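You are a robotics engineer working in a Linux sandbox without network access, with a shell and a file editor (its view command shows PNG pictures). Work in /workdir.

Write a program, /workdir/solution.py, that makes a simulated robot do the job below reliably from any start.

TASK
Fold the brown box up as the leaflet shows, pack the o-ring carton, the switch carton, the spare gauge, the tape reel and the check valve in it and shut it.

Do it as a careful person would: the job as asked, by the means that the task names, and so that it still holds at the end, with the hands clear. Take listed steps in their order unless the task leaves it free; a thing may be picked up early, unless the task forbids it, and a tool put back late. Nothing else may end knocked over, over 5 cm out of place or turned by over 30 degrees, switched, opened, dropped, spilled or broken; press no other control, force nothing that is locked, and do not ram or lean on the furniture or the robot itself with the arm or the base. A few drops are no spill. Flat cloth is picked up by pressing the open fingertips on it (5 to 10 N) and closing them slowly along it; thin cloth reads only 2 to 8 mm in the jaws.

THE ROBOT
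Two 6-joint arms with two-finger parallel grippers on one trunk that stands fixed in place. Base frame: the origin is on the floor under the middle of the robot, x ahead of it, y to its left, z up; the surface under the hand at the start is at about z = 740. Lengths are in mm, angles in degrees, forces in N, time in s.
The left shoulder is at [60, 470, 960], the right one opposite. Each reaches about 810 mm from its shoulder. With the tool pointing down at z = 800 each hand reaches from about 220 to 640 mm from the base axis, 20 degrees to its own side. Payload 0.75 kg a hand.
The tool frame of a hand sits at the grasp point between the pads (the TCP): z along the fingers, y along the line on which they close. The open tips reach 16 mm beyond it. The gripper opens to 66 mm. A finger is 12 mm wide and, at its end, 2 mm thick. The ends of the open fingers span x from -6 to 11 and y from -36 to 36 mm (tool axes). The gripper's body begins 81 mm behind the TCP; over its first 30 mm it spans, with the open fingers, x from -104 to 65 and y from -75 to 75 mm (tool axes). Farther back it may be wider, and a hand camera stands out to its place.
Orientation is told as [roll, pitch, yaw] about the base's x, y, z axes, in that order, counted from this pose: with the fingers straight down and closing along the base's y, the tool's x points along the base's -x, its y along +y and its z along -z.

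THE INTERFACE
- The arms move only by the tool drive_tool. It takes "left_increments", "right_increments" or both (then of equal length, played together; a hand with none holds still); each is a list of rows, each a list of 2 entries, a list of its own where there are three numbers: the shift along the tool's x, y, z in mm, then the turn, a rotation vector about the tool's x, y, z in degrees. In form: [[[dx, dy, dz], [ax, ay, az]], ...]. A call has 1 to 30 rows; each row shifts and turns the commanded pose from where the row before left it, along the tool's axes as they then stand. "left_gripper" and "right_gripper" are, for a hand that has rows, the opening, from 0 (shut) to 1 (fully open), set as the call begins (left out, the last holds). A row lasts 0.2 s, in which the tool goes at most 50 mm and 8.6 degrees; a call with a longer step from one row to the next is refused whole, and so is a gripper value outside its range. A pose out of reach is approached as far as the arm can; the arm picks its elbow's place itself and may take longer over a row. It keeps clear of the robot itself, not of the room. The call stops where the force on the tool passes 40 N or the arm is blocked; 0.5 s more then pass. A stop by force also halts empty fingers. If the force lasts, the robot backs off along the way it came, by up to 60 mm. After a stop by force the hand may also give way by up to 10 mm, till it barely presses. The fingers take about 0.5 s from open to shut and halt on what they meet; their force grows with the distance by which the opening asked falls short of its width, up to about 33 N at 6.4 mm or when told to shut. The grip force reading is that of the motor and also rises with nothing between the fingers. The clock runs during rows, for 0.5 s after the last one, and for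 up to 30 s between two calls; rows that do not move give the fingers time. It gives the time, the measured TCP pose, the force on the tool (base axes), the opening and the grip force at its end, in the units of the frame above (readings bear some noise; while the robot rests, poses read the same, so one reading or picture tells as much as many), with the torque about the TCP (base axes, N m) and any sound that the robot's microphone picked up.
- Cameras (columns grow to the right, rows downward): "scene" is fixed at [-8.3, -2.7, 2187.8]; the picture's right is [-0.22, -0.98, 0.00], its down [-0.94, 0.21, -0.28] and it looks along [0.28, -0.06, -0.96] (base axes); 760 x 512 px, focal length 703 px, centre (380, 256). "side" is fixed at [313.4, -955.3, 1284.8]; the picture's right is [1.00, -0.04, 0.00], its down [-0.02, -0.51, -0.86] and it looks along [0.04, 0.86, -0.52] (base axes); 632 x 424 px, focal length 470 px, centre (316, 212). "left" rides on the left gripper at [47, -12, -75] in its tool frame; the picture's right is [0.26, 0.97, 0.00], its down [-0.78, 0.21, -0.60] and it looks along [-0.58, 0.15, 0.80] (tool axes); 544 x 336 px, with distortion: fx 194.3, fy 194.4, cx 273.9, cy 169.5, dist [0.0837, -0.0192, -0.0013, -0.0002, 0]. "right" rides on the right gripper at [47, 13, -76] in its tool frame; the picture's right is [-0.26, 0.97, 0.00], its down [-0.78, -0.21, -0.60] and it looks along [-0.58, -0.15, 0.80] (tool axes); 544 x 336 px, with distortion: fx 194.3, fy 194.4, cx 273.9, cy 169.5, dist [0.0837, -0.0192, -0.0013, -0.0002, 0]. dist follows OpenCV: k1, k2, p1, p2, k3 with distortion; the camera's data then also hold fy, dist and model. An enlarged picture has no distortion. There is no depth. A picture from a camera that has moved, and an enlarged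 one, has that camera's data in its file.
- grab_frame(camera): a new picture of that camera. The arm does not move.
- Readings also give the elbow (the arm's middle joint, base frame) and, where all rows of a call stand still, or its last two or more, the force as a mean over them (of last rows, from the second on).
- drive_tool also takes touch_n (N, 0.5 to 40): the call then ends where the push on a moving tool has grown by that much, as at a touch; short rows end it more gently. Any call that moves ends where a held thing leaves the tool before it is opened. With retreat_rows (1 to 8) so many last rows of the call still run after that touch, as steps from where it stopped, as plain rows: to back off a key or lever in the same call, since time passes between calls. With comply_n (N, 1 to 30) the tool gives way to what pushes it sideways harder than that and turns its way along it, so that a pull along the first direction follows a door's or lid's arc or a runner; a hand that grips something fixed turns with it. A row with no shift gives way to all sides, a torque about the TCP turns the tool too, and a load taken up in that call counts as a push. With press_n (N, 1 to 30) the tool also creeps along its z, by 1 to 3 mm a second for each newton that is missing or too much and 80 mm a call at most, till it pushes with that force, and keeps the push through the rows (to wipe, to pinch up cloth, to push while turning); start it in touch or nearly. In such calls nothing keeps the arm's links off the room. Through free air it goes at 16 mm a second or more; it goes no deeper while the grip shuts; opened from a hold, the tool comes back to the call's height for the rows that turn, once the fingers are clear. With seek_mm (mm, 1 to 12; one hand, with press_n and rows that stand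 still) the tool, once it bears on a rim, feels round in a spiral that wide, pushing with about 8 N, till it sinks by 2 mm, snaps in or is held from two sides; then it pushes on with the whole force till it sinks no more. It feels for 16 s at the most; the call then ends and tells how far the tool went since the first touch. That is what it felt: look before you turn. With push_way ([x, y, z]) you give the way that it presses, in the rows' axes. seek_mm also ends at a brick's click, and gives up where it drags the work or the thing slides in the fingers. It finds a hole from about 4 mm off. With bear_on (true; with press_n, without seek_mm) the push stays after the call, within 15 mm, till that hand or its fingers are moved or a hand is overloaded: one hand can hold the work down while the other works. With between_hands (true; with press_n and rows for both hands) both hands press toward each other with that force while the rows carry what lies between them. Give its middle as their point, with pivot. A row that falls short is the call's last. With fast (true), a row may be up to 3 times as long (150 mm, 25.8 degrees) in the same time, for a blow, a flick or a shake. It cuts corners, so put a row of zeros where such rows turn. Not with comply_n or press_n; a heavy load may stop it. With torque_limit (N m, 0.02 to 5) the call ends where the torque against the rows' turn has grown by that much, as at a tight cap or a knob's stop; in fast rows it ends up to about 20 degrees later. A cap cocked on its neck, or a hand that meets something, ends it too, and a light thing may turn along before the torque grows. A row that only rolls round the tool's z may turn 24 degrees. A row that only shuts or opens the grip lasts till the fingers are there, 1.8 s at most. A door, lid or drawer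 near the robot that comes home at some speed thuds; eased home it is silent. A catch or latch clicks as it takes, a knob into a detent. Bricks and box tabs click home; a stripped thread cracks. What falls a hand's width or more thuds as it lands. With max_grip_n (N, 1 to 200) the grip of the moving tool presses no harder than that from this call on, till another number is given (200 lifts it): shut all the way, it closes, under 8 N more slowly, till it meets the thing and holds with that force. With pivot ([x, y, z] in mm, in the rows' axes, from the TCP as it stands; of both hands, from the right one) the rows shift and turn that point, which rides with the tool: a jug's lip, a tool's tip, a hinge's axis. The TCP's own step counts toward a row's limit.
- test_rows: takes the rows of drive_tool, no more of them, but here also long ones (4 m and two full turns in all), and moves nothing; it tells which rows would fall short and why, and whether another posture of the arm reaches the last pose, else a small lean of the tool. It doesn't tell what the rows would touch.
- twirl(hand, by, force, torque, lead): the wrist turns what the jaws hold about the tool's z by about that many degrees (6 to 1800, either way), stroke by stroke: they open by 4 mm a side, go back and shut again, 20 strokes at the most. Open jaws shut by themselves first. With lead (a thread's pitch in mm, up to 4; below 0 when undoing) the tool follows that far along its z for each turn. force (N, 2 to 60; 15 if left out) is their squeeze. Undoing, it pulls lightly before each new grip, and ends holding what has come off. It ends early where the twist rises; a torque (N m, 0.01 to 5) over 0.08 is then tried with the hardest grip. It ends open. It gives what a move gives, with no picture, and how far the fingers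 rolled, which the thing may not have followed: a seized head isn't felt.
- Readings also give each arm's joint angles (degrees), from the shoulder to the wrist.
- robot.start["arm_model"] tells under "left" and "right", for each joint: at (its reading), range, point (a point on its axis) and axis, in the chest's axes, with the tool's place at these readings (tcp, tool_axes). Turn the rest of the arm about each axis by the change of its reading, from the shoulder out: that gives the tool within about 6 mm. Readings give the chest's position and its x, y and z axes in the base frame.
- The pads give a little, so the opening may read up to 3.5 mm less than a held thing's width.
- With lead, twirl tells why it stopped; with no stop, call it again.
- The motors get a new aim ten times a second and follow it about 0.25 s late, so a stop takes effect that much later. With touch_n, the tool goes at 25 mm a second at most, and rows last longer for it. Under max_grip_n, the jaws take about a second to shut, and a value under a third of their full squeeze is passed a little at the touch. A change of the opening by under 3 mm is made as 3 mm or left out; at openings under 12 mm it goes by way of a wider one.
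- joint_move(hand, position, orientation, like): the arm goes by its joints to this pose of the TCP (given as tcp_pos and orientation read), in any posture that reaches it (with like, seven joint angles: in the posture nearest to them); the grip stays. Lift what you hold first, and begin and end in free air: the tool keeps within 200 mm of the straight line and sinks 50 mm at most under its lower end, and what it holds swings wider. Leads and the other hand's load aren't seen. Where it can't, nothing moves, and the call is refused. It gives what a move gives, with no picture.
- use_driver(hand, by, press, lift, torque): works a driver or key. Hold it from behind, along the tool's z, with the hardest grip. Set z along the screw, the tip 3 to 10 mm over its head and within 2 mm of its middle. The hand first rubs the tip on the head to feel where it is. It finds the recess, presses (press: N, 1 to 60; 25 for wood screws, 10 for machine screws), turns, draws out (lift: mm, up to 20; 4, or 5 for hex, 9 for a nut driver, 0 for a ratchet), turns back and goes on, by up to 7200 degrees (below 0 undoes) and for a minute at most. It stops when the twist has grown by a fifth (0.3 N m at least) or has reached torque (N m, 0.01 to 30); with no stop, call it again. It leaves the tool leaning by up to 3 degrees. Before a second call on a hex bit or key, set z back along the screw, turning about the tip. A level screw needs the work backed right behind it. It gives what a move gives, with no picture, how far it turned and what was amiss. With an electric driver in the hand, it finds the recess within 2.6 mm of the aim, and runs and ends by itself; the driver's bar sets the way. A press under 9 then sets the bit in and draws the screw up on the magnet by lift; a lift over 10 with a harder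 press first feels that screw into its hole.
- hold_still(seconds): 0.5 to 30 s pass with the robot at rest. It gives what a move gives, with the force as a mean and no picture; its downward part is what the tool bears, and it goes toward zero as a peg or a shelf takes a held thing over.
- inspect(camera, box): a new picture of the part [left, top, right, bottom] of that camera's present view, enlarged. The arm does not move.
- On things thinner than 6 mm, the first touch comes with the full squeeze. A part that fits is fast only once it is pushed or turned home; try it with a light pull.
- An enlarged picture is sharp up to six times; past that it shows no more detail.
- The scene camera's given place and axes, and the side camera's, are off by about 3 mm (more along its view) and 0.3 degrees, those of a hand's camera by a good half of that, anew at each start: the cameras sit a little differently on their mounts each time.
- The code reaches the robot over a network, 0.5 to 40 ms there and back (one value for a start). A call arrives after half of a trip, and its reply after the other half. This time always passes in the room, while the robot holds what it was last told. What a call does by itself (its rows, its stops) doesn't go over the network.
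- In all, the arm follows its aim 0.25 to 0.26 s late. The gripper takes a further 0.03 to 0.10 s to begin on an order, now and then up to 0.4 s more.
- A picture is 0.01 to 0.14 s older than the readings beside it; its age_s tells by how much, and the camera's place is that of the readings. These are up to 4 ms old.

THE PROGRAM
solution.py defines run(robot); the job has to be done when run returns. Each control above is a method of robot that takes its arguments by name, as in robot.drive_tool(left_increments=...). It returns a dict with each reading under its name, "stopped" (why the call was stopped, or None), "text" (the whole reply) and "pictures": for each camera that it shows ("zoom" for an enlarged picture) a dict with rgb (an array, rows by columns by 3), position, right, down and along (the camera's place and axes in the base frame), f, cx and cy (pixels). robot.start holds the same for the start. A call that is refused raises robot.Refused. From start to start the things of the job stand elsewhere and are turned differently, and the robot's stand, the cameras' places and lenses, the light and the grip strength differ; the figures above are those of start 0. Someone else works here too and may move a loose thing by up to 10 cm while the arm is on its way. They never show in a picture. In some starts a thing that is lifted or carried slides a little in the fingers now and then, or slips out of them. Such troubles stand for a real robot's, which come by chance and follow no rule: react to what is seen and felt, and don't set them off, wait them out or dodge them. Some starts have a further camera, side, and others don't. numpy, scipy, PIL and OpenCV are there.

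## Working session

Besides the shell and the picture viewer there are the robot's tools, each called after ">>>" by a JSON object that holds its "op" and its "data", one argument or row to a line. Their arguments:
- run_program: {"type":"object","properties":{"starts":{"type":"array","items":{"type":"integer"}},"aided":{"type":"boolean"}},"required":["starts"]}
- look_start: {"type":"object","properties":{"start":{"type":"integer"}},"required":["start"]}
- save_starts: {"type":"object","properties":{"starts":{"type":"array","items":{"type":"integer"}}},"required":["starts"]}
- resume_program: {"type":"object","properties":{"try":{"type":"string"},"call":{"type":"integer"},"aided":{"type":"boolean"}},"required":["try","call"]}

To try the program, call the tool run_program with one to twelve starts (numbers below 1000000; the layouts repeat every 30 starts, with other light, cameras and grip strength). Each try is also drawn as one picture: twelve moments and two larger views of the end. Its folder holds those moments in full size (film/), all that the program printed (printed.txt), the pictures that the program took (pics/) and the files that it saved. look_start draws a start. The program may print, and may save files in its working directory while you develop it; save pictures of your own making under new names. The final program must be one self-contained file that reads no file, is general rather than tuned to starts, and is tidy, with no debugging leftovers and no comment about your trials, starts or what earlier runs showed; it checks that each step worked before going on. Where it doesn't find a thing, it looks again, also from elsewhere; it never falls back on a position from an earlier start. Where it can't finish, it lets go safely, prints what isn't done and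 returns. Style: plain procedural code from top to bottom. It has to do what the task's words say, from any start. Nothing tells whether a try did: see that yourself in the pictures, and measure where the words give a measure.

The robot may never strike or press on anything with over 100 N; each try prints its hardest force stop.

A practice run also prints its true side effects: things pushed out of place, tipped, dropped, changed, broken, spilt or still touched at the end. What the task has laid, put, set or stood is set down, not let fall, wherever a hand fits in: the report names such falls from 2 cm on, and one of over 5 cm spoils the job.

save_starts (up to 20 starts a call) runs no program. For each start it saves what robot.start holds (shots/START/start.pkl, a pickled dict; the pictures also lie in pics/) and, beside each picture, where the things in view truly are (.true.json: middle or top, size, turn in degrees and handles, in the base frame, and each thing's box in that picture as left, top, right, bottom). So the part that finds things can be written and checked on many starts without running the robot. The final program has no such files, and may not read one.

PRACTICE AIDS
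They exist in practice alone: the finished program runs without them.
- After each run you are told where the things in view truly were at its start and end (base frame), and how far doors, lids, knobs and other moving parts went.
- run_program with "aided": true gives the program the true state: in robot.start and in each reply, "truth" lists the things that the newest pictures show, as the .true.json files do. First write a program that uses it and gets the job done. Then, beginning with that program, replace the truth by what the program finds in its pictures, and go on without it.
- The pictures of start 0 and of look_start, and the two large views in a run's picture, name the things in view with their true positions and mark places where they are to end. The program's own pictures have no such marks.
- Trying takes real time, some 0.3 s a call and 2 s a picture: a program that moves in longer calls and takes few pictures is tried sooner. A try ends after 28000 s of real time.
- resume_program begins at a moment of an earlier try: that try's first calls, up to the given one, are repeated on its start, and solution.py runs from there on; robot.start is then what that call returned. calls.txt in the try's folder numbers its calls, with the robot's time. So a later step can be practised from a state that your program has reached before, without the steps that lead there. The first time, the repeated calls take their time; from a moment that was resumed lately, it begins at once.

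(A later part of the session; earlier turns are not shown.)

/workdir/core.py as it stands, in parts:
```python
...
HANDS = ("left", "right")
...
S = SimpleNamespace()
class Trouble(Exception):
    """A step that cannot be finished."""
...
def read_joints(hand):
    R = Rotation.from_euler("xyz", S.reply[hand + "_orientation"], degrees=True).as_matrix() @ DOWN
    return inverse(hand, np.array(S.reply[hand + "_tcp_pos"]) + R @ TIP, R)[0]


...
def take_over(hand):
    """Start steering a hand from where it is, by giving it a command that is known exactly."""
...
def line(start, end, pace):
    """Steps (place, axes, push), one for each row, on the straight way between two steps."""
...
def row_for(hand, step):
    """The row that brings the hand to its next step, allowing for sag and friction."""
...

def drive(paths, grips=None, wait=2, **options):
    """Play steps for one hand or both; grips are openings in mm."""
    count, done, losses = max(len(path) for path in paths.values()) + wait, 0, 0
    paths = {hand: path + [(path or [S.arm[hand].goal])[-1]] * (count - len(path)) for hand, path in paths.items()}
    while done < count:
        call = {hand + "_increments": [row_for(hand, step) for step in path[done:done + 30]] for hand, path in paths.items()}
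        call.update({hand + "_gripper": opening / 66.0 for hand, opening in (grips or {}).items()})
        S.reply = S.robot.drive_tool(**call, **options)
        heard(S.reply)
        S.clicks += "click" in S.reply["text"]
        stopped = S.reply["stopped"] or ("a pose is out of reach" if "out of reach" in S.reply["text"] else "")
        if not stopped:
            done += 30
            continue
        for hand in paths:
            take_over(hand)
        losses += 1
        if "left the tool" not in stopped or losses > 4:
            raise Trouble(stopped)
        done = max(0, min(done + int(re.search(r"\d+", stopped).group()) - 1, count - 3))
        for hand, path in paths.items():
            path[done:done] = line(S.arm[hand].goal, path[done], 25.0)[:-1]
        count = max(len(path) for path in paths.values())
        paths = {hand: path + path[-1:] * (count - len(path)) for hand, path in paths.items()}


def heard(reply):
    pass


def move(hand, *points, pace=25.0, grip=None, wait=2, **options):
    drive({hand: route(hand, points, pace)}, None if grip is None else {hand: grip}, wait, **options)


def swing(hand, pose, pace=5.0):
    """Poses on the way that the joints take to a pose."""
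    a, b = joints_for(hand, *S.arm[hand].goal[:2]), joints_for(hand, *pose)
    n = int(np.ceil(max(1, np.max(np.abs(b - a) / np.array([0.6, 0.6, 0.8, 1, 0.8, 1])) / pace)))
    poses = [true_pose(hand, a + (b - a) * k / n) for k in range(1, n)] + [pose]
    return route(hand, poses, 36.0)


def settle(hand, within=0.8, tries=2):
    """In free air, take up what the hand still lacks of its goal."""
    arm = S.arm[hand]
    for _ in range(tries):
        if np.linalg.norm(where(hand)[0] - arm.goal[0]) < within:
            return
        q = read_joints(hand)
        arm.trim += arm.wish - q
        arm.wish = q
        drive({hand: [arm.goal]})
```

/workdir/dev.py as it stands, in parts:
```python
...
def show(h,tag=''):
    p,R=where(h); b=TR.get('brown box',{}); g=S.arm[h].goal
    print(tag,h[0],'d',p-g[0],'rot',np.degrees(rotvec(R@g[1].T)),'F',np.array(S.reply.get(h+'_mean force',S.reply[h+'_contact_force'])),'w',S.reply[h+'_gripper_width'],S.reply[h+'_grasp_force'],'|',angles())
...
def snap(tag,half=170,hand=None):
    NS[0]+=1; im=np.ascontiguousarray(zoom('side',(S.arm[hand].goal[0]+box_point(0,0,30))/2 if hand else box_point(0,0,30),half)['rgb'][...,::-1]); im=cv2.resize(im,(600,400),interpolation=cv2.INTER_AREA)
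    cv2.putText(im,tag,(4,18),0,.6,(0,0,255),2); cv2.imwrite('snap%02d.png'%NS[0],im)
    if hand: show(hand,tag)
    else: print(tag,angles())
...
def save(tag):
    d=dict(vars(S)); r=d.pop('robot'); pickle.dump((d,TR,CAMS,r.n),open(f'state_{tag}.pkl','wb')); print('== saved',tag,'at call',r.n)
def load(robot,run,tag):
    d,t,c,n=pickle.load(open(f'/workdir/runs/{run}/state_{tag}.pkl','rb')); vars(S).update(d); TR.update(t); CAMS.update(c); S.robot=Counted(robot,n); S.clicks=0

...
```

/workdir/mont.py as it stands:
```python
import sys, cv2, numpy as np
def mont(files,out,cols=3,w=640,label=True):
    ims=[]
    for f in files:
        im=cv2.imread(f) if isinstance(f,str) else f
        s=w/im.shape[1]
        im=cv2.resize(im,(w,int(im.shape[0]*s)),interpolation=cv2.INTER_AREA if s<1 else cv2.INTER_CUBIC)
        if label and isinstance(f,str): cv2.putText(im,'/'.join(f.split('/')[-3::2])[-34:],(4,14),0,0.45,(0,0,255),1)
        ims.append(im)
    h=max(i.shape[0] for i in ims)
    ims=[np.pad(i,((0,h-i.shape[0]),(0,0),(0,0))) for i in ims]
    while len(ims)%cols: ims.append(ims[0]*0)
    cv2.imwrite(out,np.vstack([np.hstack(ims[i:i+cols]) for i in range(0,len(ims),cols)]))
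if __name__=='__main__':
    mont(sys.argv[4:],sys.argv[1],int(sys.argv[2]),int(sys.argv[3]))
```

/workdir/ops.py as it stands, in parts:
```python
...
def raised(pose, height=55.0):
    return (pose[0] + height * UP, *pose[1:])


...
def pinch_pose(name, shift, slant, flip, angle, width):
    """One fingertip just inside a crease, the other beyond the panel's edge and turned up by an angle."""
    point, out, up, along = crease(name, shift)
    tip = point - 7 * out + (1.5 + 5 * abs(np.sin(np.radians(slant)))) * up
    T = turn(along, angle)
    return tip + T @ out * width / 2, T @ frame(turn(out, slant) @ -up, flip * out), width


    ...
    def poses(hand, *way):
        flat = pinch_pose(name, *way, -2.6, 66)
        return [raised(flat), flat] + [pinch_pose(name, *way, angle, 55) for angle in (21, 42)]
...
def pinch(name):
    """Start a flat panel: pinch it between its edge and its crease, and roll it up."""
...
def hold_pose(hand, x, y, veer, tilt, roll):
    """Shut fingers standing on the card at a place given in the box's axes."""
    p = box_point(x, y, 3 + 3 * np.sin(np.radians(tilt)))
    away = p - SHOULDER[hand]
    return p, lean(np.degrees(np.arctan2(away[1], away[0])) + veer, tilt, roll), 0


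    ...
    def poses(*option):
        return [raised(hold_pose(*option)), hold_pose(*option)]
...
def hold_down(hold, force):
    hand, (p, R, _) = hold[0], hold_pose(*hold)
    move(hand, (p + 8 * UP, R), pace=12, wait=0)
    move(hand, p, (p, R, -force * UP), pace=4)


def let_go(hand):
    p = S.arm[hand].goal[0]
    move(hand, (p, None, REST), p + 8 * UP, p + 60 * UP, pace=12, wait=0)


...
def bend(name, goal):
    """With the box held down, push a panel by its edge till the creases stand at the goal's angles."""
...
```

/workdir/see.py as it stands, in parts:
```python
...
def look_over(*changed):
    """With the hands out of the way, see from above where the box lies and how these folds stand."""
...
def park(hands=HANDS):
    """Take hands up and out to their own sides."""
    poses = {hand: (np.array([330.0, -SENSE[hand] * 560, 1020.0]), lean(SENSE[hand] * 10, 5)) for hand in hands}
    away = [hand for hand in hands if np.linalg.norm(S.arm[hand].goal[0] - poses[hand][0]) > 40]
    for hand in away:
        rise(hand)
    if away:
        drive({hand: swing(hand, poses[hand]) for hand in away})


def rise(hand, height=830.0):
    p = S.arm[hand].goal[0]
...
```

View /workdir/v/a.png

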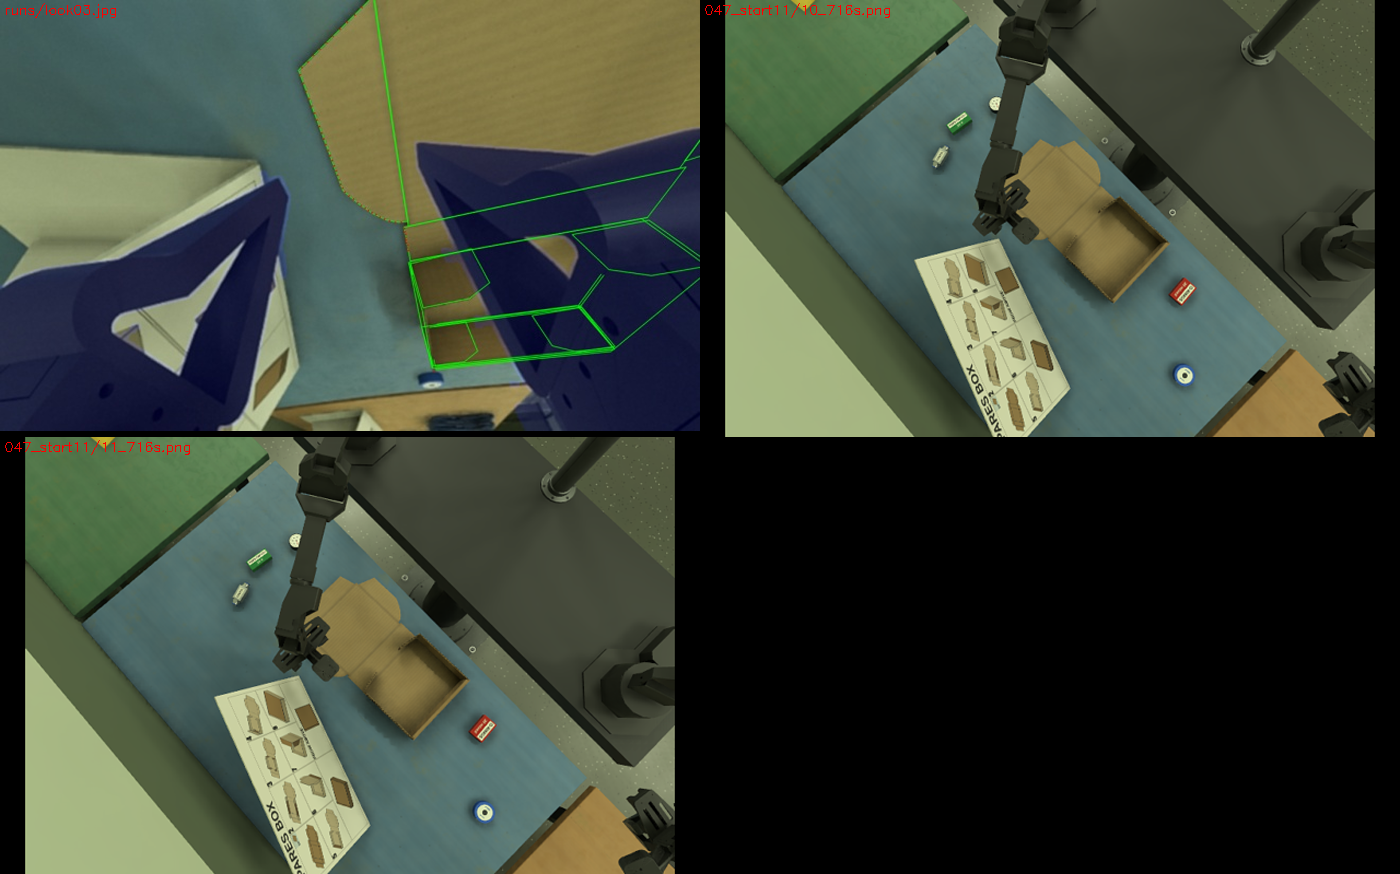

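```bash
cd /workdir; cat > solution.py <<'E'
for f in ('core','box','plan','see','ops','dev'): exec(open(f'/workdir/{f}.py').read())
def run(robot):
    load(robot,'047_start11','dragged')
    h='right'; way=(45,4,-1)
    def tell(t):
        a=S.arm[h]; show(h,t); print('   q',read_joints(h),'wish',a.wish,'trim',a.trim,'cmd',a.command[0], S.reply[h+'_joint angles'])
    tell('park')
    go({h: raised(pinch_pose('wing-', *way, -3, 58), 30)}); tell('over'); print(S.reply['text'][-400:])
    move(h,raised(pinch_pose('wing-', *way, -3, 58), 6)[:2],pace=8); tell('low')
E
```

```text
(no output)
```

>>> {"op": "resume_program", "data": {
  "try": "047_start11",
  "call": 293,
  "aided": true
}}

```text
start 11: the program ran to its end; ended at 715 s after 3 calls; force stops 0; side effects: none; picture: runs/048_start11/film.png
truly, at the start (base frame, mm): brown box middle [451.0, 29.0, 741.0], turned 180.0 degrees; o-ring carton middle [356.0, 317.0, 750.0], turned 5.0 degrees; brown box inside top [451.0, 27.0, 743.0], turned 180.0 degrees; switch carton middle [476.0, -413.0, 750.0], turned 175.0 degrees; spare gauge middle [365.0, -374.0, 751.0], turned -156.0 degrees; tape reel middle [500.0, 465.0, 748.0], turned 98.0 degrees; check valve middle [576.0, -376.0, 750.0], turned -162.0 degrees; brown box right front ear middle [324.0, 142.0, 741.0], turned to -0.0 degrees (shut 90.0, open 0.0); brown box right side middle [323.0, 29.0, 741.0], turned to 0.0 degrees (shut 90.0, open 0.0); brown box front wall middle [452.0, 142.0, 741.0], turned to -0.0 degrees (shut 90.0, open 0.0); brown box right back ear middle [323.0, -83.0, 741.0], turned to 0.0 degrees (shut 90.0, open 0.0); brown box right lid wing middle [333.0, -195.0, 741.0], turned to 0.0 degrees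 (shut 90.0, open 0.0); brown box wall top middle [452.0, 172.0, 741.0], turned to -0.0 degrees (shut 90.0, open 0.0); brown box inner wall middle [452.0, 201.0, 741.0], turned to -0.0 degrees (shut 90.0, open 0.0); brown box back wall middle [451.0, -85.0, 741.0], turned to -0.0 degrees (shut 90.0, open 0.0); brown box lid middle [450.0, -193.0, 741.0], turned to 0.0 degrees (shut 90.0, open 0.0)
truly, at the end (base frame, mm): brown box middle [409.0, 119.0, 741.0], turned -177.0 degrees; o-ring carton middle [356.0, 317.0, 750.0], turned 5.0 degrees; brown box inside top [409.0, 118.0, 743.0], turned -177.0 degrees; switch carton middle [476.0, -413.0, 750.0], turned 175.0 degrees; spare gauge middle [365.0, -374.0, 751.0], turned -156.0 degrees; tape reel middle [500.0, 465.0, 748.0], turned 98.0 degrees; check valve middle [576.0, -376.0, 750.0], turned -162.0 degrees; brown box left lid wing middle [537.0, -100.0, 742.0], turned to 0.2 degrees (shut 90.0, open 0.0); brown box lid middle [419.0, -102.0, 742.0], turned to -0.0 degrees (shut 90.0, open 0.0); brown box lid flap middle [424.0, -205.0, 742.0], turned to 0.0 degrees (shut 90.0, open 0.0); brown box left back ear middle [486.0, 34.0, 768.0], turned to 80.1 degrees (shut 90.0, open 0.0); brown box back wall middle [414.0, 6.0, 742.0], turned to 0.0 degrees (shut 90.0, open 0.0); brown box left side middle [511.0, 124.0, 768.0], turned to 89.4 degrees (shut 90.0, open 0.0); brown box right lid wing middle [302.0, -111.0, 742.0], turned to 0.1 degrees (shut 90.0, open 0.0); brown box right back ear middle [340.0, 27.0, 768.0], turned to 79.2 degrees (shut 90.0, open 0.0); box leaflet middle [762.0, 67.0, 873.0], turned -107.0 degrees
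truly, parts that move: brown box right front ear turns from 90 (shut) to 0 (open) degrees: -0 at the start, -0 to -0 on the way, -0 at the end; brown box right side turns from 90 (shut) to 0 (open) degrees: 0 at the start, 0 to 89.4 on the way, 89.4 at the end; brown box front wall turns from 90 (shut) to 0 (open) degrees: -0 at the start, -0 to 89.5 on the way, 89.5 at the end; brown box right back ear turns from 90 (shut) to 0 (open) degrees: 0 at the start, 0 to 79.2 on the way, 79.2 at the end; brown box right lid wing turns from 90 (shut) to 0 (open) degrees: 0 at the start, 0 to 0.1 on the way, 0.1 at the end; brown box wall top turns from 90 (shut) to 0 (open) degrees: -0 at the start, -0 to 91.6 on the way, 91.6 at the end; brown box inner wall turns from 90 (shut) to 0 (open) degrees: -0 at the start, -0 to 87.7 on the way, 87.7 at the end; brown box back wall turns from 90 (shut) to 0 (open) degrees: -0 at the start, -0.1 to -0 on the way, 0 at the end
park r d [-4.1  0.5 -0.4] rot [ 3.8 -2.6 -0.5] F [ 2.6 -0.7  0.6] w 0.0 26.1 | FE+=90 S+=89 front=90 BE+=79 rim=92 inner=88 FE-=90 S-=89 BE-=80
   q [-24.1 -17.8 113.4   6.3  80.3 -31.3] wish [-20.3 -16.3 111.7   1.4  81.2 -27.3] trim [0. 0. 0. 0. 0. 0.] cmd [ 325.  -564.5 1026.9] [-24.1, -17.8, 0.0, 113.6, 6.3, 80.3, -31.3]
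over r d [ 9.5 16.4 39.9] rot [ 4.2 -2.5 -0.3] F [-0.3  0.   0.9] w 58.1 0.0 | FE+=90 S+=89 front=90 BE+=79 rim=92 inner=88 FE-=90 S-=89 BE-=80
   q [ 33.1  59.9  36.4   6.1  80.9 -57.4] wish [ 33.1  62.3  39.2   3.9  80.1 -57.5] trim [0. 0. 0. 0. 0. 0.] cmd [ 540.4 -138.7  779.6] [33.1, 59.9, 0.0, 36.6, 6.1, 80.7, -57.4]
 [-0.3, 0.1, 0.2]
right_mean force: [-0.3, 0.01, 0.9]
right_moment: [-0.01, 0.01, -0.05]
right_gripper_width: 58.1
right_grasp_force: 0.0
right_joint angles: [33.1, 59.9, 0.0, 36.6, 6.1, 80.7, -57.4]
right_elbow: [302.0, -312.1, 1059.1]
right joints allow a turn about the tool's z of: [230.0, -110.0]
chest position: [-0.0, 0.1, 960.1]
chest axes: [[1.0, 0.0, 0.0], [0.0, 1.0, 0.0], [0.0, 0.0, 1.0]]
low r d [ 9.8 16.8 37.3] rot [ 3.9 -2.1 -0.4] F [-3.  -2.3  0.7] w 58.1 0.1 | FE+=90 S+=89 front=90 BE+=79 rim=92 inner=88 FE-=90 S-=89 BE-=80
   q [ 33.2  62.5  36.5   6.1  78.8 -57.5] wish [ 33.1  64.4  39.7   4.   77.5 -57.7] trim [0. 0. 0. 0. 0. 0.] cmd [ 540.7 -138.5  755.6] [33.1, 62.5, 0.0, 36.6, 6.1, 78.7, -57.5]
```

```bash
cd /workdir; cat > solution.py <<'E'
for f in ('core','box','plan','see','ops','dev'): exec(open(f'/workdir/{f}.py').read())
def run(robot):
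    load(robot,'047_start11','dragged')
    for h in HANDS: show(h,'park')
    take_over('right')
    hold=('right',0,200,0,35,0)
    go({'right':raised(hold_pose(*hold),60)},); show('right','over')
    hold_down(hold,15); show('right','held')
    for k in range(2):
        take_over('left'); move('left',wait=4); show('right','after left take_over')
    let_go('right'); park(); show('right','park'); show('left','park')
E
```

```text
(no output)
```

>>> {"op": "resume_program", "data": {
  "try": "047_start11",
  "call": 293,
  "aided": true
}}

```text
start 11: the program ran to its end; ended at 731 s after 11 calls; force stops 0; side effects: none; picture: runs/049_start11/film.png
truly, at the start (base frame, mm): brown box middle [451.0, 29.0, 741.0], turned 180.0 degrees; o-ring carton middle [356.0, 317.0, 750.0], turned 5.0 degrees; brown box inside top [451.0, 27.0, 743.0], turned 180.0 degrees; switch carton middle [476.0, -413.0, 750.0], turned 175.0 degrees; spare gauge middle [365.0, -374.0, 751.0], turned -156.0 degrees; tape reel middle [500.0, 465.0, 748.0], turned 98.0 degrees; check valve middle [576.0, -376.0, 750.0], turned -162.0 degrees; brown box right front ear middle [324.0, 142.0, 741.0], turned to -0.0 degrees (shut 90.0, open 0.0); brown box right side middle [323.0, 29.0, 741.0], turned to 0.0 degrees (shut 90.0, open 0.0); brown box front wall middle [452.0, 142.0, 741.0], turned to -0.0 degrees (shut 90.0, open 0.0); brown box right back ear middle [323.0, -83.0, 741.0], turned to 0.0 degrees (shut 90.0, open 0.0); brown box right lid wing middle [333.0, -195.0, 741.0], turned to 0.0 degrees (shut 90.0, open 0.0); brown box wall top middle [452.0, 172.0, 741.0], turned to -0.0 degrees (shut 90.0, open 0.0); brown box inner wall middle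 [452.0, 201.0, 741.0], turned to -0.0 degrees (shut 90.0, open 0.0); brown box back wall middle [451.0, -85.0, 741.0], turned to -0.0 degrees (shut 90.0, open 0.0); brown box lid middle [450.0, -193.0, 741.0], turned to 0.0 degrees (shut 90.0, open 0.0)
truly, at the end (base frame, mm): brown box middle [409.0, 119.0, 742.0], turned -177.0 degrees; o-ring carton middle [356.0, 317.0, 750.0], turned 5.0 degrees; brown box inside top [409.0, 117.0, 743.0], turned -177.0 degrees; switch carton middle [476.0, -413.0, 750.0], turned 175.0 degrees; spare gauge middle [365.0, -374.0, 751.0], turned -156.0 degrees; tape reel middle [500.0, 465.0, 748.0], turned 98.0 degrees; check valve middle [576.0, -376.0, 750.0], turned -162.0 degrees; brown box wall top middle [405.0, 203.0, 794.0], turned to 91.5 degrees (shut 90.0, open 0.0); brown box front wall middle [405.0, 206.0, 768.0], turned to 89.5 degrees (shut 90.0, open 0.0)
truly, parts that move: brown box right front ear turns from 90 (shut) to 0 (open) degrees: -0 at the start, -0 to -0 on the way, -0 at the end; brown box right side turns from 90 (shut) to 0 (open) degrees: 0 at the start, 0 to 89.4 on the way, 89.4 at the end; brown box front wall turns from 90 (shut) to 0 (open) degrees: -0 at the start, -0 to 89.5 on the way, 89.5 at the end; brown box right back ear turns from 90 (shut) to 0 (open) degrees: 0 at the start, 0 to 79.2 on the way, 79.2 at the end; brown box right lid wing turns from 90 (shut) to 0 (open) degrees: 0 at the start, 0 to 0.1 on the way, 0.1 at the end; brown box wall top turns from 90 (shut) to 0 (open) degrees: -0 at the start, -0 to 91.6 on the way, 91.5 at the end; brown box inner wall turns from 90 (shut) to 0 (open) degrees: -0 at the start, -0 to -0 on the way, -0 at the end; brown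 box back wall turns from 90 (shut) to 0 (open) degrees: -0 at the start, -0 to -0 on the way, -0 at the end
park l d [ 0.3  0.1 -0.7] rot [ 0.  -0.3 -0. ] F [2.4 0.3 0.6] w 0.0 24.4 | FE+=90 S+=89 front=90 BE+=79 rim=92 inner=88 FE-=90 S-=89 BE-=80
park r d [-4.1  0.5 -0.4] rot [ 3.8 -2.6 -0.5] F [ 2.6 -0.7  0.6] w 0.0 26.1 | FE+=90 S+=89 front=90 BE+=79 rim=92 inner=88 FE-=90 S-=89 BE-=80
over r d [0.4 0.6 1. ] rot [-0.2 -0.1  0. ] F [1.1 0.1 1.1] w 0.0 25.5 | FE+=90 S+=89 front=90 BE+=79 rim=92 inner=88 FE-=90 S-=89 BE-=80
held r d [-0.3  0.8  1.5] rot [-0.4  0.5  0. ] F [ 4.5  3.4 16.2] w 0.0 26.1 | FE+=90 S+=89 front=90 BE+=79 rim=92 inner=88 FE-=90 S-=89 BE-=80
after left take_over r d [-0.4  0.8  1.5] rot [-0.5  0.6  0. ] F [ 4.   3.3 16.4] w 0.0 25.4 | FE+=90 S+=89 front=90 BE+=79 rim=92 inner=88 FE-=90 S-=89 BE-=80
after left take_over r d [-0.4  0.8  1.5] rot [-0.5  0.6  0. ] F [ 3.8  3.2 16.1] w 0.0 25.5 | FE+=90 S+=89 front=90 BE+=79 rim=92 inner=88 FE-=90 S-=89 BE-=80
park r d [-0.1  0.   0.7] rot [-0.2 -0.5  0.1] F [ 2.4 -0.5  1. ] w 0.0 26.0 | FE+=90 S+=89 front=90 BE+=79 rim=92 inner=88 FE-=90 S-=89 BE-=80
park l d [0.2 0.1 0.3] rot [ 0.1 -0.1 -0.1] F [-0.3 -0.  -0.2] w 0.0 24.1 | FE+=90 S+=89 front=90 BE+=79 rim=92 inner=88 FE-=90 S-=89 BE-=80
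```

```bash
cd /workdir
python3 - <<'E'
s=open('core.py').read()
old=s[s.index('def drive('):s.index('def heard(')]
new='''def drive(paths, grips=None, wait=2, **options):
    """Play steps for one hand or both; grips are openings in mm."""
    count, losses = max(len(path) for path in paths.values()) + wait, 0
    paths = {hand: path or [S.arm[hand].goal] for hand, path in paths.items()}
    while count > 0:
        paths = {hand: path + path[-1:] * (count - len(path)) for hand, path in paths.items()}
        goals = {hand: [S.arm[hand].goal] for hand in HANDS}
        call = {hand + "_increments": [row_for(hand, step) for step in path[:30]] for hand, path in paths.items()}
        call.update({hand + "_gripper": opening / 66.0 for hand, opening in (grips or {}).items()})
        S.reply = S.robot.drive_tool(**call, **options)
        heard(S.reply)
        S.clicks += S.reply["text"].count("click")
        stopped = S.reply["stopped"] or ("a pose is out of reach" if "out of reach" in S.reply["text"] else "")
        if not stopped:
            paths, count = {hand: path[30:] for hand, path in paths.items()}, count - 30
            continue
        for hand in HANDS:
            take_over(hand)
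        losses += 1
        if "left the tool" not in stopped or losses > 4:
            raise Trouble(stopped)
        row = min(int(re.search(r"\\d+", stopped).group()), count) - 1
        paths = {**goals, **{hand: path[row:] for hand, path in paths.items()}}
        paths = {hand: line(S.arm[hand].goal, path[0], 25.0) + path[1:] for hand, path in paths.items()}
        count = max(len(path) for path in paths.values()) + 1


'''
s=s.replace(old,new)
s=s.replace("        arm.trim += arm.wish - q\n","        arm.trim += np.clip(arm.wish - q, -1.5, 1.5)\n")
open('core.py','w').write(s)
s=open('see.py').read()
s=s.replace("""        drive({hand: swing(hand, poses[hand]) for hand in away})
""","""        drive({hand: swing(hand, poses[hand]) for hand in away})
    for hand in away:
        take_over(hand)
""")
open('see.py','w').write(s)
E
cat > solution.py <<'E'
for f in ('core','box','plan','see','ops','dev'): exec(open(f'/workdir/{f}.py').read())
def start(n):
    for _ in range(3):
        pinch(n); look_over(n)
        if S.box[n]>9: break
def run(robot):
    load(robot,'047_start11','dragged'); take_over('right')
    for n,g in (('wing-',170),('wing+',170),('flap',115)):
        start(n); bend(n,{n:g}); look_over(n); snap(n,250)
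        save(n)
E
```

```text
(no output)
```

>>> {"op": "resume_program", "data": {
  "try": "047_start11",
  "call": 293,
  "aided": true
}}

```text
start 11: the program ran to its end; ended at 978 s after 128 calls; force stops 0; side effects: none; picture: runs/050_start11/film.png
truly, at the start (base frame, mm): brown box middle [451.0, 29.0, 741.0], turned 180.0 degrees; o-ring carton middle [356.0, 317.0, 750.0], turned 5.0 degrees; brown box inside top [451.0, 27.0, 743.0], turned 180.0 degrees; switch carton middle [476.0, -413.0, 750.0], turned 175.0 degrees; spare gauge middle [365.0, -374.0, 751.0], turned -156.0 degrees; tape reel middle [500.0, 465.0, 748.0], turned 98.0 degrees; check valve middle [576.0, -376.0, 750.0], turned -162.0 degrees; brown box right front ear middle [324.0, 142.0, 741.0], turned to -0.0 degrees (shut 90.0, open 0.0); brown box right side middle [323.0, 29.0, 741.0], turned to 0.0 degrees (shut 90.0, open 0.0); brown box front wall middle [452.0, 142.0, 741.0], turned to -0.0 degrees (shut 90.0, open 0.0); brown box right back ear middle [323.0, -83.0, 741.0], turned to 0.0 degrees (shut 90.0, open 0.0); brown box right lid wing middle [333.0, -195.0, 741.0], turned to 0.0 degrees (shut 90.0, open 0.0); brown box wall top middle [452.0, 172.0, 741.0], turned to -0.0 degrees (shut 90.0, open 0.0); brown box inner wall middle [452.0, 201.0, 741.0], turned to -0.0 degrees (shut 90.0, open 0.0); brown box back wall middle [451.0, -85.0, 741.0], turned to -0.0 degrees (shut 90.0, open 0.0); brown box lid middle [450.0, -193.0, 741.0], turned to 0.0 degrees (shut 90.0, open 0.0)
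truly, at the end (base frame, mm): brown box middle [412.0, 137.0, 741.0], turned 179.0 degrees; o-ring carton middle [356.0, 317.0, 750.0], turned 5.0 degrees; brown box inside top [412.0, 135.0, 743.0], turned 179.0 degrees; switch carton middle [476.0, -413.0, 750.0], turned 175.0 degrees; spare gauge middle [365.0, -374.0, 751.0], turned -156.0 degrees; tape reel middle [500.0, 465.0, 748.0], turned 98.0 degrees; check valve middle [576.0, -376.0, 750.0], turned -162.0 degrees; brown box wall top middle [413.0, 220.0, 794.0], turned to 91.5 degrees (shut 90.0, open 0.0); brown box front wall middle [413.0, 224.0, 768.0], turned to 89.5 degrees (shut 90.0, open 0.0); brown box inner wall middle [413.0, 217.0, 768.0], turned to 87.8 degrees (shut 90.0, open 0.0)
truly, parts that move: brown box right front ear turns from 90 (shut) to 0 (open) degrees: -0 at the start, -0 to -0 on the way, -0 at the end; brown box right side turns from 90 (shut) to 0 (open) degrees: 0 at the start, 0 to 89.4 on the way, 89.4 at the end; brown box front wall turns from 90 (shut) to 0 (open) degrees: -0 at the start, -0 to 89.5 on the way, 89.5 at the end; brown box right back ear turns from 90 (shut) to 0 (open) degrees: 0 at the start, 0 to 79.2 on the way, 79.1 at the end; brown box right lid wing turns from 90 (shut) to 0 (open) degrees: 0 at the start, 0 to 9.9 on the way, 9.9 at the end; brown box wall top turns from 90 (shut) to 0 (open) degrees: -0 at the start, -0 to 91.6 on the way, 91.5 at the end; brown box inner wall turns from 90 (shut) to 0 (open) degrees: -0 at the start, -0 to 87.8 on the way, 87.8 at the end; brown box back wall turns from 90 (shut) to 0 (open) degrees: -0 at the start, -0.1 to -0 on the way, -0 at the end
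 rot [ 1.3 -0.9 -0.1] F [-2.5  5.5  3.2] w 65.9 0.1 | FE+=90 S+=89 front=90 BE+=79 W+=10 rim=92 inner=88 FE-=90 S-=89 W-=92 BE-=80
look14 s 122 [] err [-3.3  3.3  0.8] S+=88(89) S-=90(89) FE+=90(90) FE-=90(90) BE+=87(79) BE-=85(80) front=91(90) rim=90(92) inner=90(88) W+=71(10) W-=80(92)
look15 ss 277 [] err [-3.3  3.6  0.7] S+=88(89) S-=90(89) FE+=90(90) FE-=90(90) BE+=87(79) BE-=85(80) front=91(90) rim=90(92) inner=90(88) W+=10(10) W-=80(92)
wing+ FE+=90 S+=89 front=90 BE+=79 W+=10 rim=92 inner=88 FE-=90 S-=89 W-=92 BE-=80
== saved wing+ at call 385
pinch flap 0.0 right [0, 0, -1]
look16 r 49 [ 0.   0.1  0.1  0.1  0.1 -0.1] err [-3.1  3.5  0.7] S+=88(89) S-=90(89) FE+=90(90) FE-=90(90) BE+=87(79) BE-=85(80) front=91(90) rim=90(92) inner=90(88) W+=10(10) W-=80(92)
shut 0.0 0.2 r d [-0.6 -1.7  0. ] rot [-0.3 -0.1  0.3] F [-1.  -1.5 16.7] w 49.7 9.8 | FE+=90 S+=89 front=90 BE+=79 W+=10 rim=92 inner=88 FE-=90 S-=89 W-=92 BE-=80
rolled r d [-1.1 -2.8 -0.7] rot [ 2.2  1.7 -2.7] F [-3.6 -8.8 17.4] w 43.2 7.0 | FE+=90 S+=89 front=90 BE+=79 W+=10 rim=92 inner=88 flap=45 FE-=90 S-=89 W-=92 BE-=80
look17 s 156 [] err [-4.1  3.1  0.7] S+=88(89) S-=90(89) FE+=90(90) FE-=90(90) BE+=87(79) BE-=85(80) front=91(90) rim=90(92) inner=90(88) W+=10(10) W-=80(92) flap=18(19)
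look18 ss 266 [] err [-4.1  3.3  0.7] S+=88(89) S-=90(89) FE+=90(90) FE-=90(90) BE+=87(79) BE-=85(80) front=91(90) rim=90(92) inner=90(88) W+=10(10) W-=80(92) flap=18(19)
bend flap 1.19 right [0, -7, 1] ('left', 60, 155, 20, 25, -90)
look19 r 76 [-0.   0.1  0.   0.  -0.2 -0. ] err [-4.2  3.4  0.7] S+=88(89) S-=90(89) FE+=90(90) FE-=90(90) BE+=87(79) BE-=85(80) front=91(90) rim=90(92) inner=90(88) W+=10(10) W-=80(92) flap=19(19)
press -1.4 r d [-2.6  7.3  0.7] rot [ 1.7  0.7 -0.8] F [-1.7 -7.5  1.1] w 65.9 0.0 | FE+=90 S+=89 front=90 BE+=79 W+=10 rim=92 inner=88 flap=122 FE-=90 S-=89 W-=92 BE-=80
far r d [-2.6  7.3  0.7] rot [ 1.7  0.7 -0.8] F [-1.7 -7.5  1.1] w 65.9 0.0 | FE+=90 S+=89 front=90 BE+=79 W+=10 rim=92 inner=88 flap=122 FE-=90 S-=89 W-=92 BE-=80
look20 s 170 [] err [-3.2  2.6  0.8] S+=87(89) S-=90(89) FE+=90(90) FE-=90(90) BE+=87(79) BE-=85(80) front=92(90) rim=90(92) inner=90(88) W+=10(10) W-=80(92) flap=61(63)
look21 ss 246 [] err [-3.3  2.9  0.8] S+=87(89) S-=90(89) FE+=90(90) FE-=90(90) BE+=87(79) BE-=85(80) front=92(90) rim=90(92) inner=90(88) W+=10(10) W-=80(92) flap=60(63)
flap FE+=90 S+=89 front=90 BE+=79 W+=10 rim=92 inner=88 flap=63 FE-=90 S-=89 W-=92 BE-=80
== saved flap at call 421
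```

```bash
cd /workdir; sed -e 's/ S+=[0-9()]* S-=[0-9()]* FE+=[0-9()]* FE-=[0-9()]* BE+=[0-9()]* BE-=[0-9()]* front=[0-9()]* rim=[0-9()]* inner=[0-9()]*//; s/FE+=90 S+=89 front=90 BE+=79//; s/rim=92 inner=88//; s/FE-=90 S-=89//' runs/050_start11/printed.txt | head -32 | cut -c1-200; python3 mont.py v/a.png 3 600 runs/050_start11/snap*.png
```

```text
pinch wing- 2.78 right [45, 4, -1]
look01 r 58 [-0.  -0.   0.   0.1  0.1  0.1] err [-3.1  3.8  0.2]
shut -0.4 0.1 r d [ 1.9 -2.1 -0. ] rot [-0.7 -0.3  0.3] F [4.7 2.8 8. ] w 45.9 8.7 |    BE-=80
rolled r d [-1.3 -3.9 -3.8] rot [ 1.5  1.5 -2.4] F [1.5 0.3 4. ] w 29.7 0.1 |    W-=8 BE-=80
look02 s 210 [] err [-3.6  3.4  0.5] W-=0(8)
look03 ss 301 [] err [-3.4  3.5  0.5] W-=2(8)
pinch wing- 1.72 right [45, 4, -1]
look04 r 58 [-0.   0.1  0.1  0.   0.1  0.1] err [-3.3  3.8  0.6] W-=4(8)
shut 0.0 0.3 r d [-1.8 -2.1 -1. ] rot [-0.5 -0.2  0.3] F [6.6 4.1 8.9] w 51.0 8.6 |    W-=8 BE-=80
rolled r d [-4.  -5.4 -2.1] rot [ 1.8  1.7 -2.6] F [3.3 0.5 6.3] w 40.8 9.5 |    W-=51 BE-=80
look05 s 214 [] err [-3.7  2.5 -0. ] W-=19(22)
look06 ss 300 [] err [-3.5  2.8 -0. ] W-=20(22)
bend wing- 1.21 right [0, 14, -1] ('left', 60, 155, 40, 25, 90)
look07 r 44 [-0.  -0.1 -0.   0.   0.   0. ] err [-3.5  3.  -0. ] W-=21(22)
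press -5.6 r d [-3.5  0.4 -1.2] rot [-0.8  0.3  1. ] F [0.9 0.2 8.2] w 65.9 0.0 |    W-=172 BE-=80
far r d [-3.5  0.4 -1.2] rot [-0.8  0.3  1. ] F [0.9 0.2 8.2] w 65.9 0.0 |    W-=172 BE-=80
look08 s 162 [] err [-3.8  3.1 -0.1] W-=91(92)
look09 ss 230 [] err [-3.8  3.3 -0.1] W-=80(92)
wing-    W-=92 BE-=80
== saved wing- at call 347
pinch wing+ 0.0 right [10, 0, 1]
look10 r 42 [ 0.  -0.1 -0.1 -0.  -0.1 -0.2] err [-3.7  3.2 -0.1] W-=80(92)
shut 0.0 0.1 r d [-0.6 -0.1  0.1] rot [-0.   0.3 -0.4] F [-2.5 -4.8 19.6] w 50.5 9.9 |    W-=92 BE-=80
rolled r d [ 5.3 -0.2 -4.7] rot [-0.8 -3.7  2. ] F [-3.3  0.6 11.9] w 30.5 0.1 |  W+=10   W-=92 BE-=80
look11 s 142 [] err [-3.9  3.   0.5] W+=0(10) W-=80(92)
look12 ss 272 [] err [-3.8  3.2  0.5] W+=12(10) W-=80(92)
bend wing+ 1.18 left [40, 14, 1] ('right', -60, 275, 40, 45, 0)
look13 l 39 [ 0.  -0.1 -0.1  0.   0.  -0.2] err [-3.6  3.2  0.7] W+=12(10) W-=80(92)
press -4.6 l d [10.1 10.5 -6.1] rot [ 1.3 -0.9 -0.1] F [-2.5  5.5  3.2] w 65.9 0.1 |  W+=10   W-=92 BE-=80
far l d [10.1 10.5 -6.1] rot [ 1.3 -0.9 -0.1] F [-2.5  5.5  3.2] w 65.9 0.1 |  W+=10   W-=92 BE-=80
look14 s 122 [] err [-3.3  3.3  0.8] W+=71(10) W-=80(92)
look15 ss 277 [] err [-3.3  3.6  0.7] W+=10(10) W-=80(92)
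```

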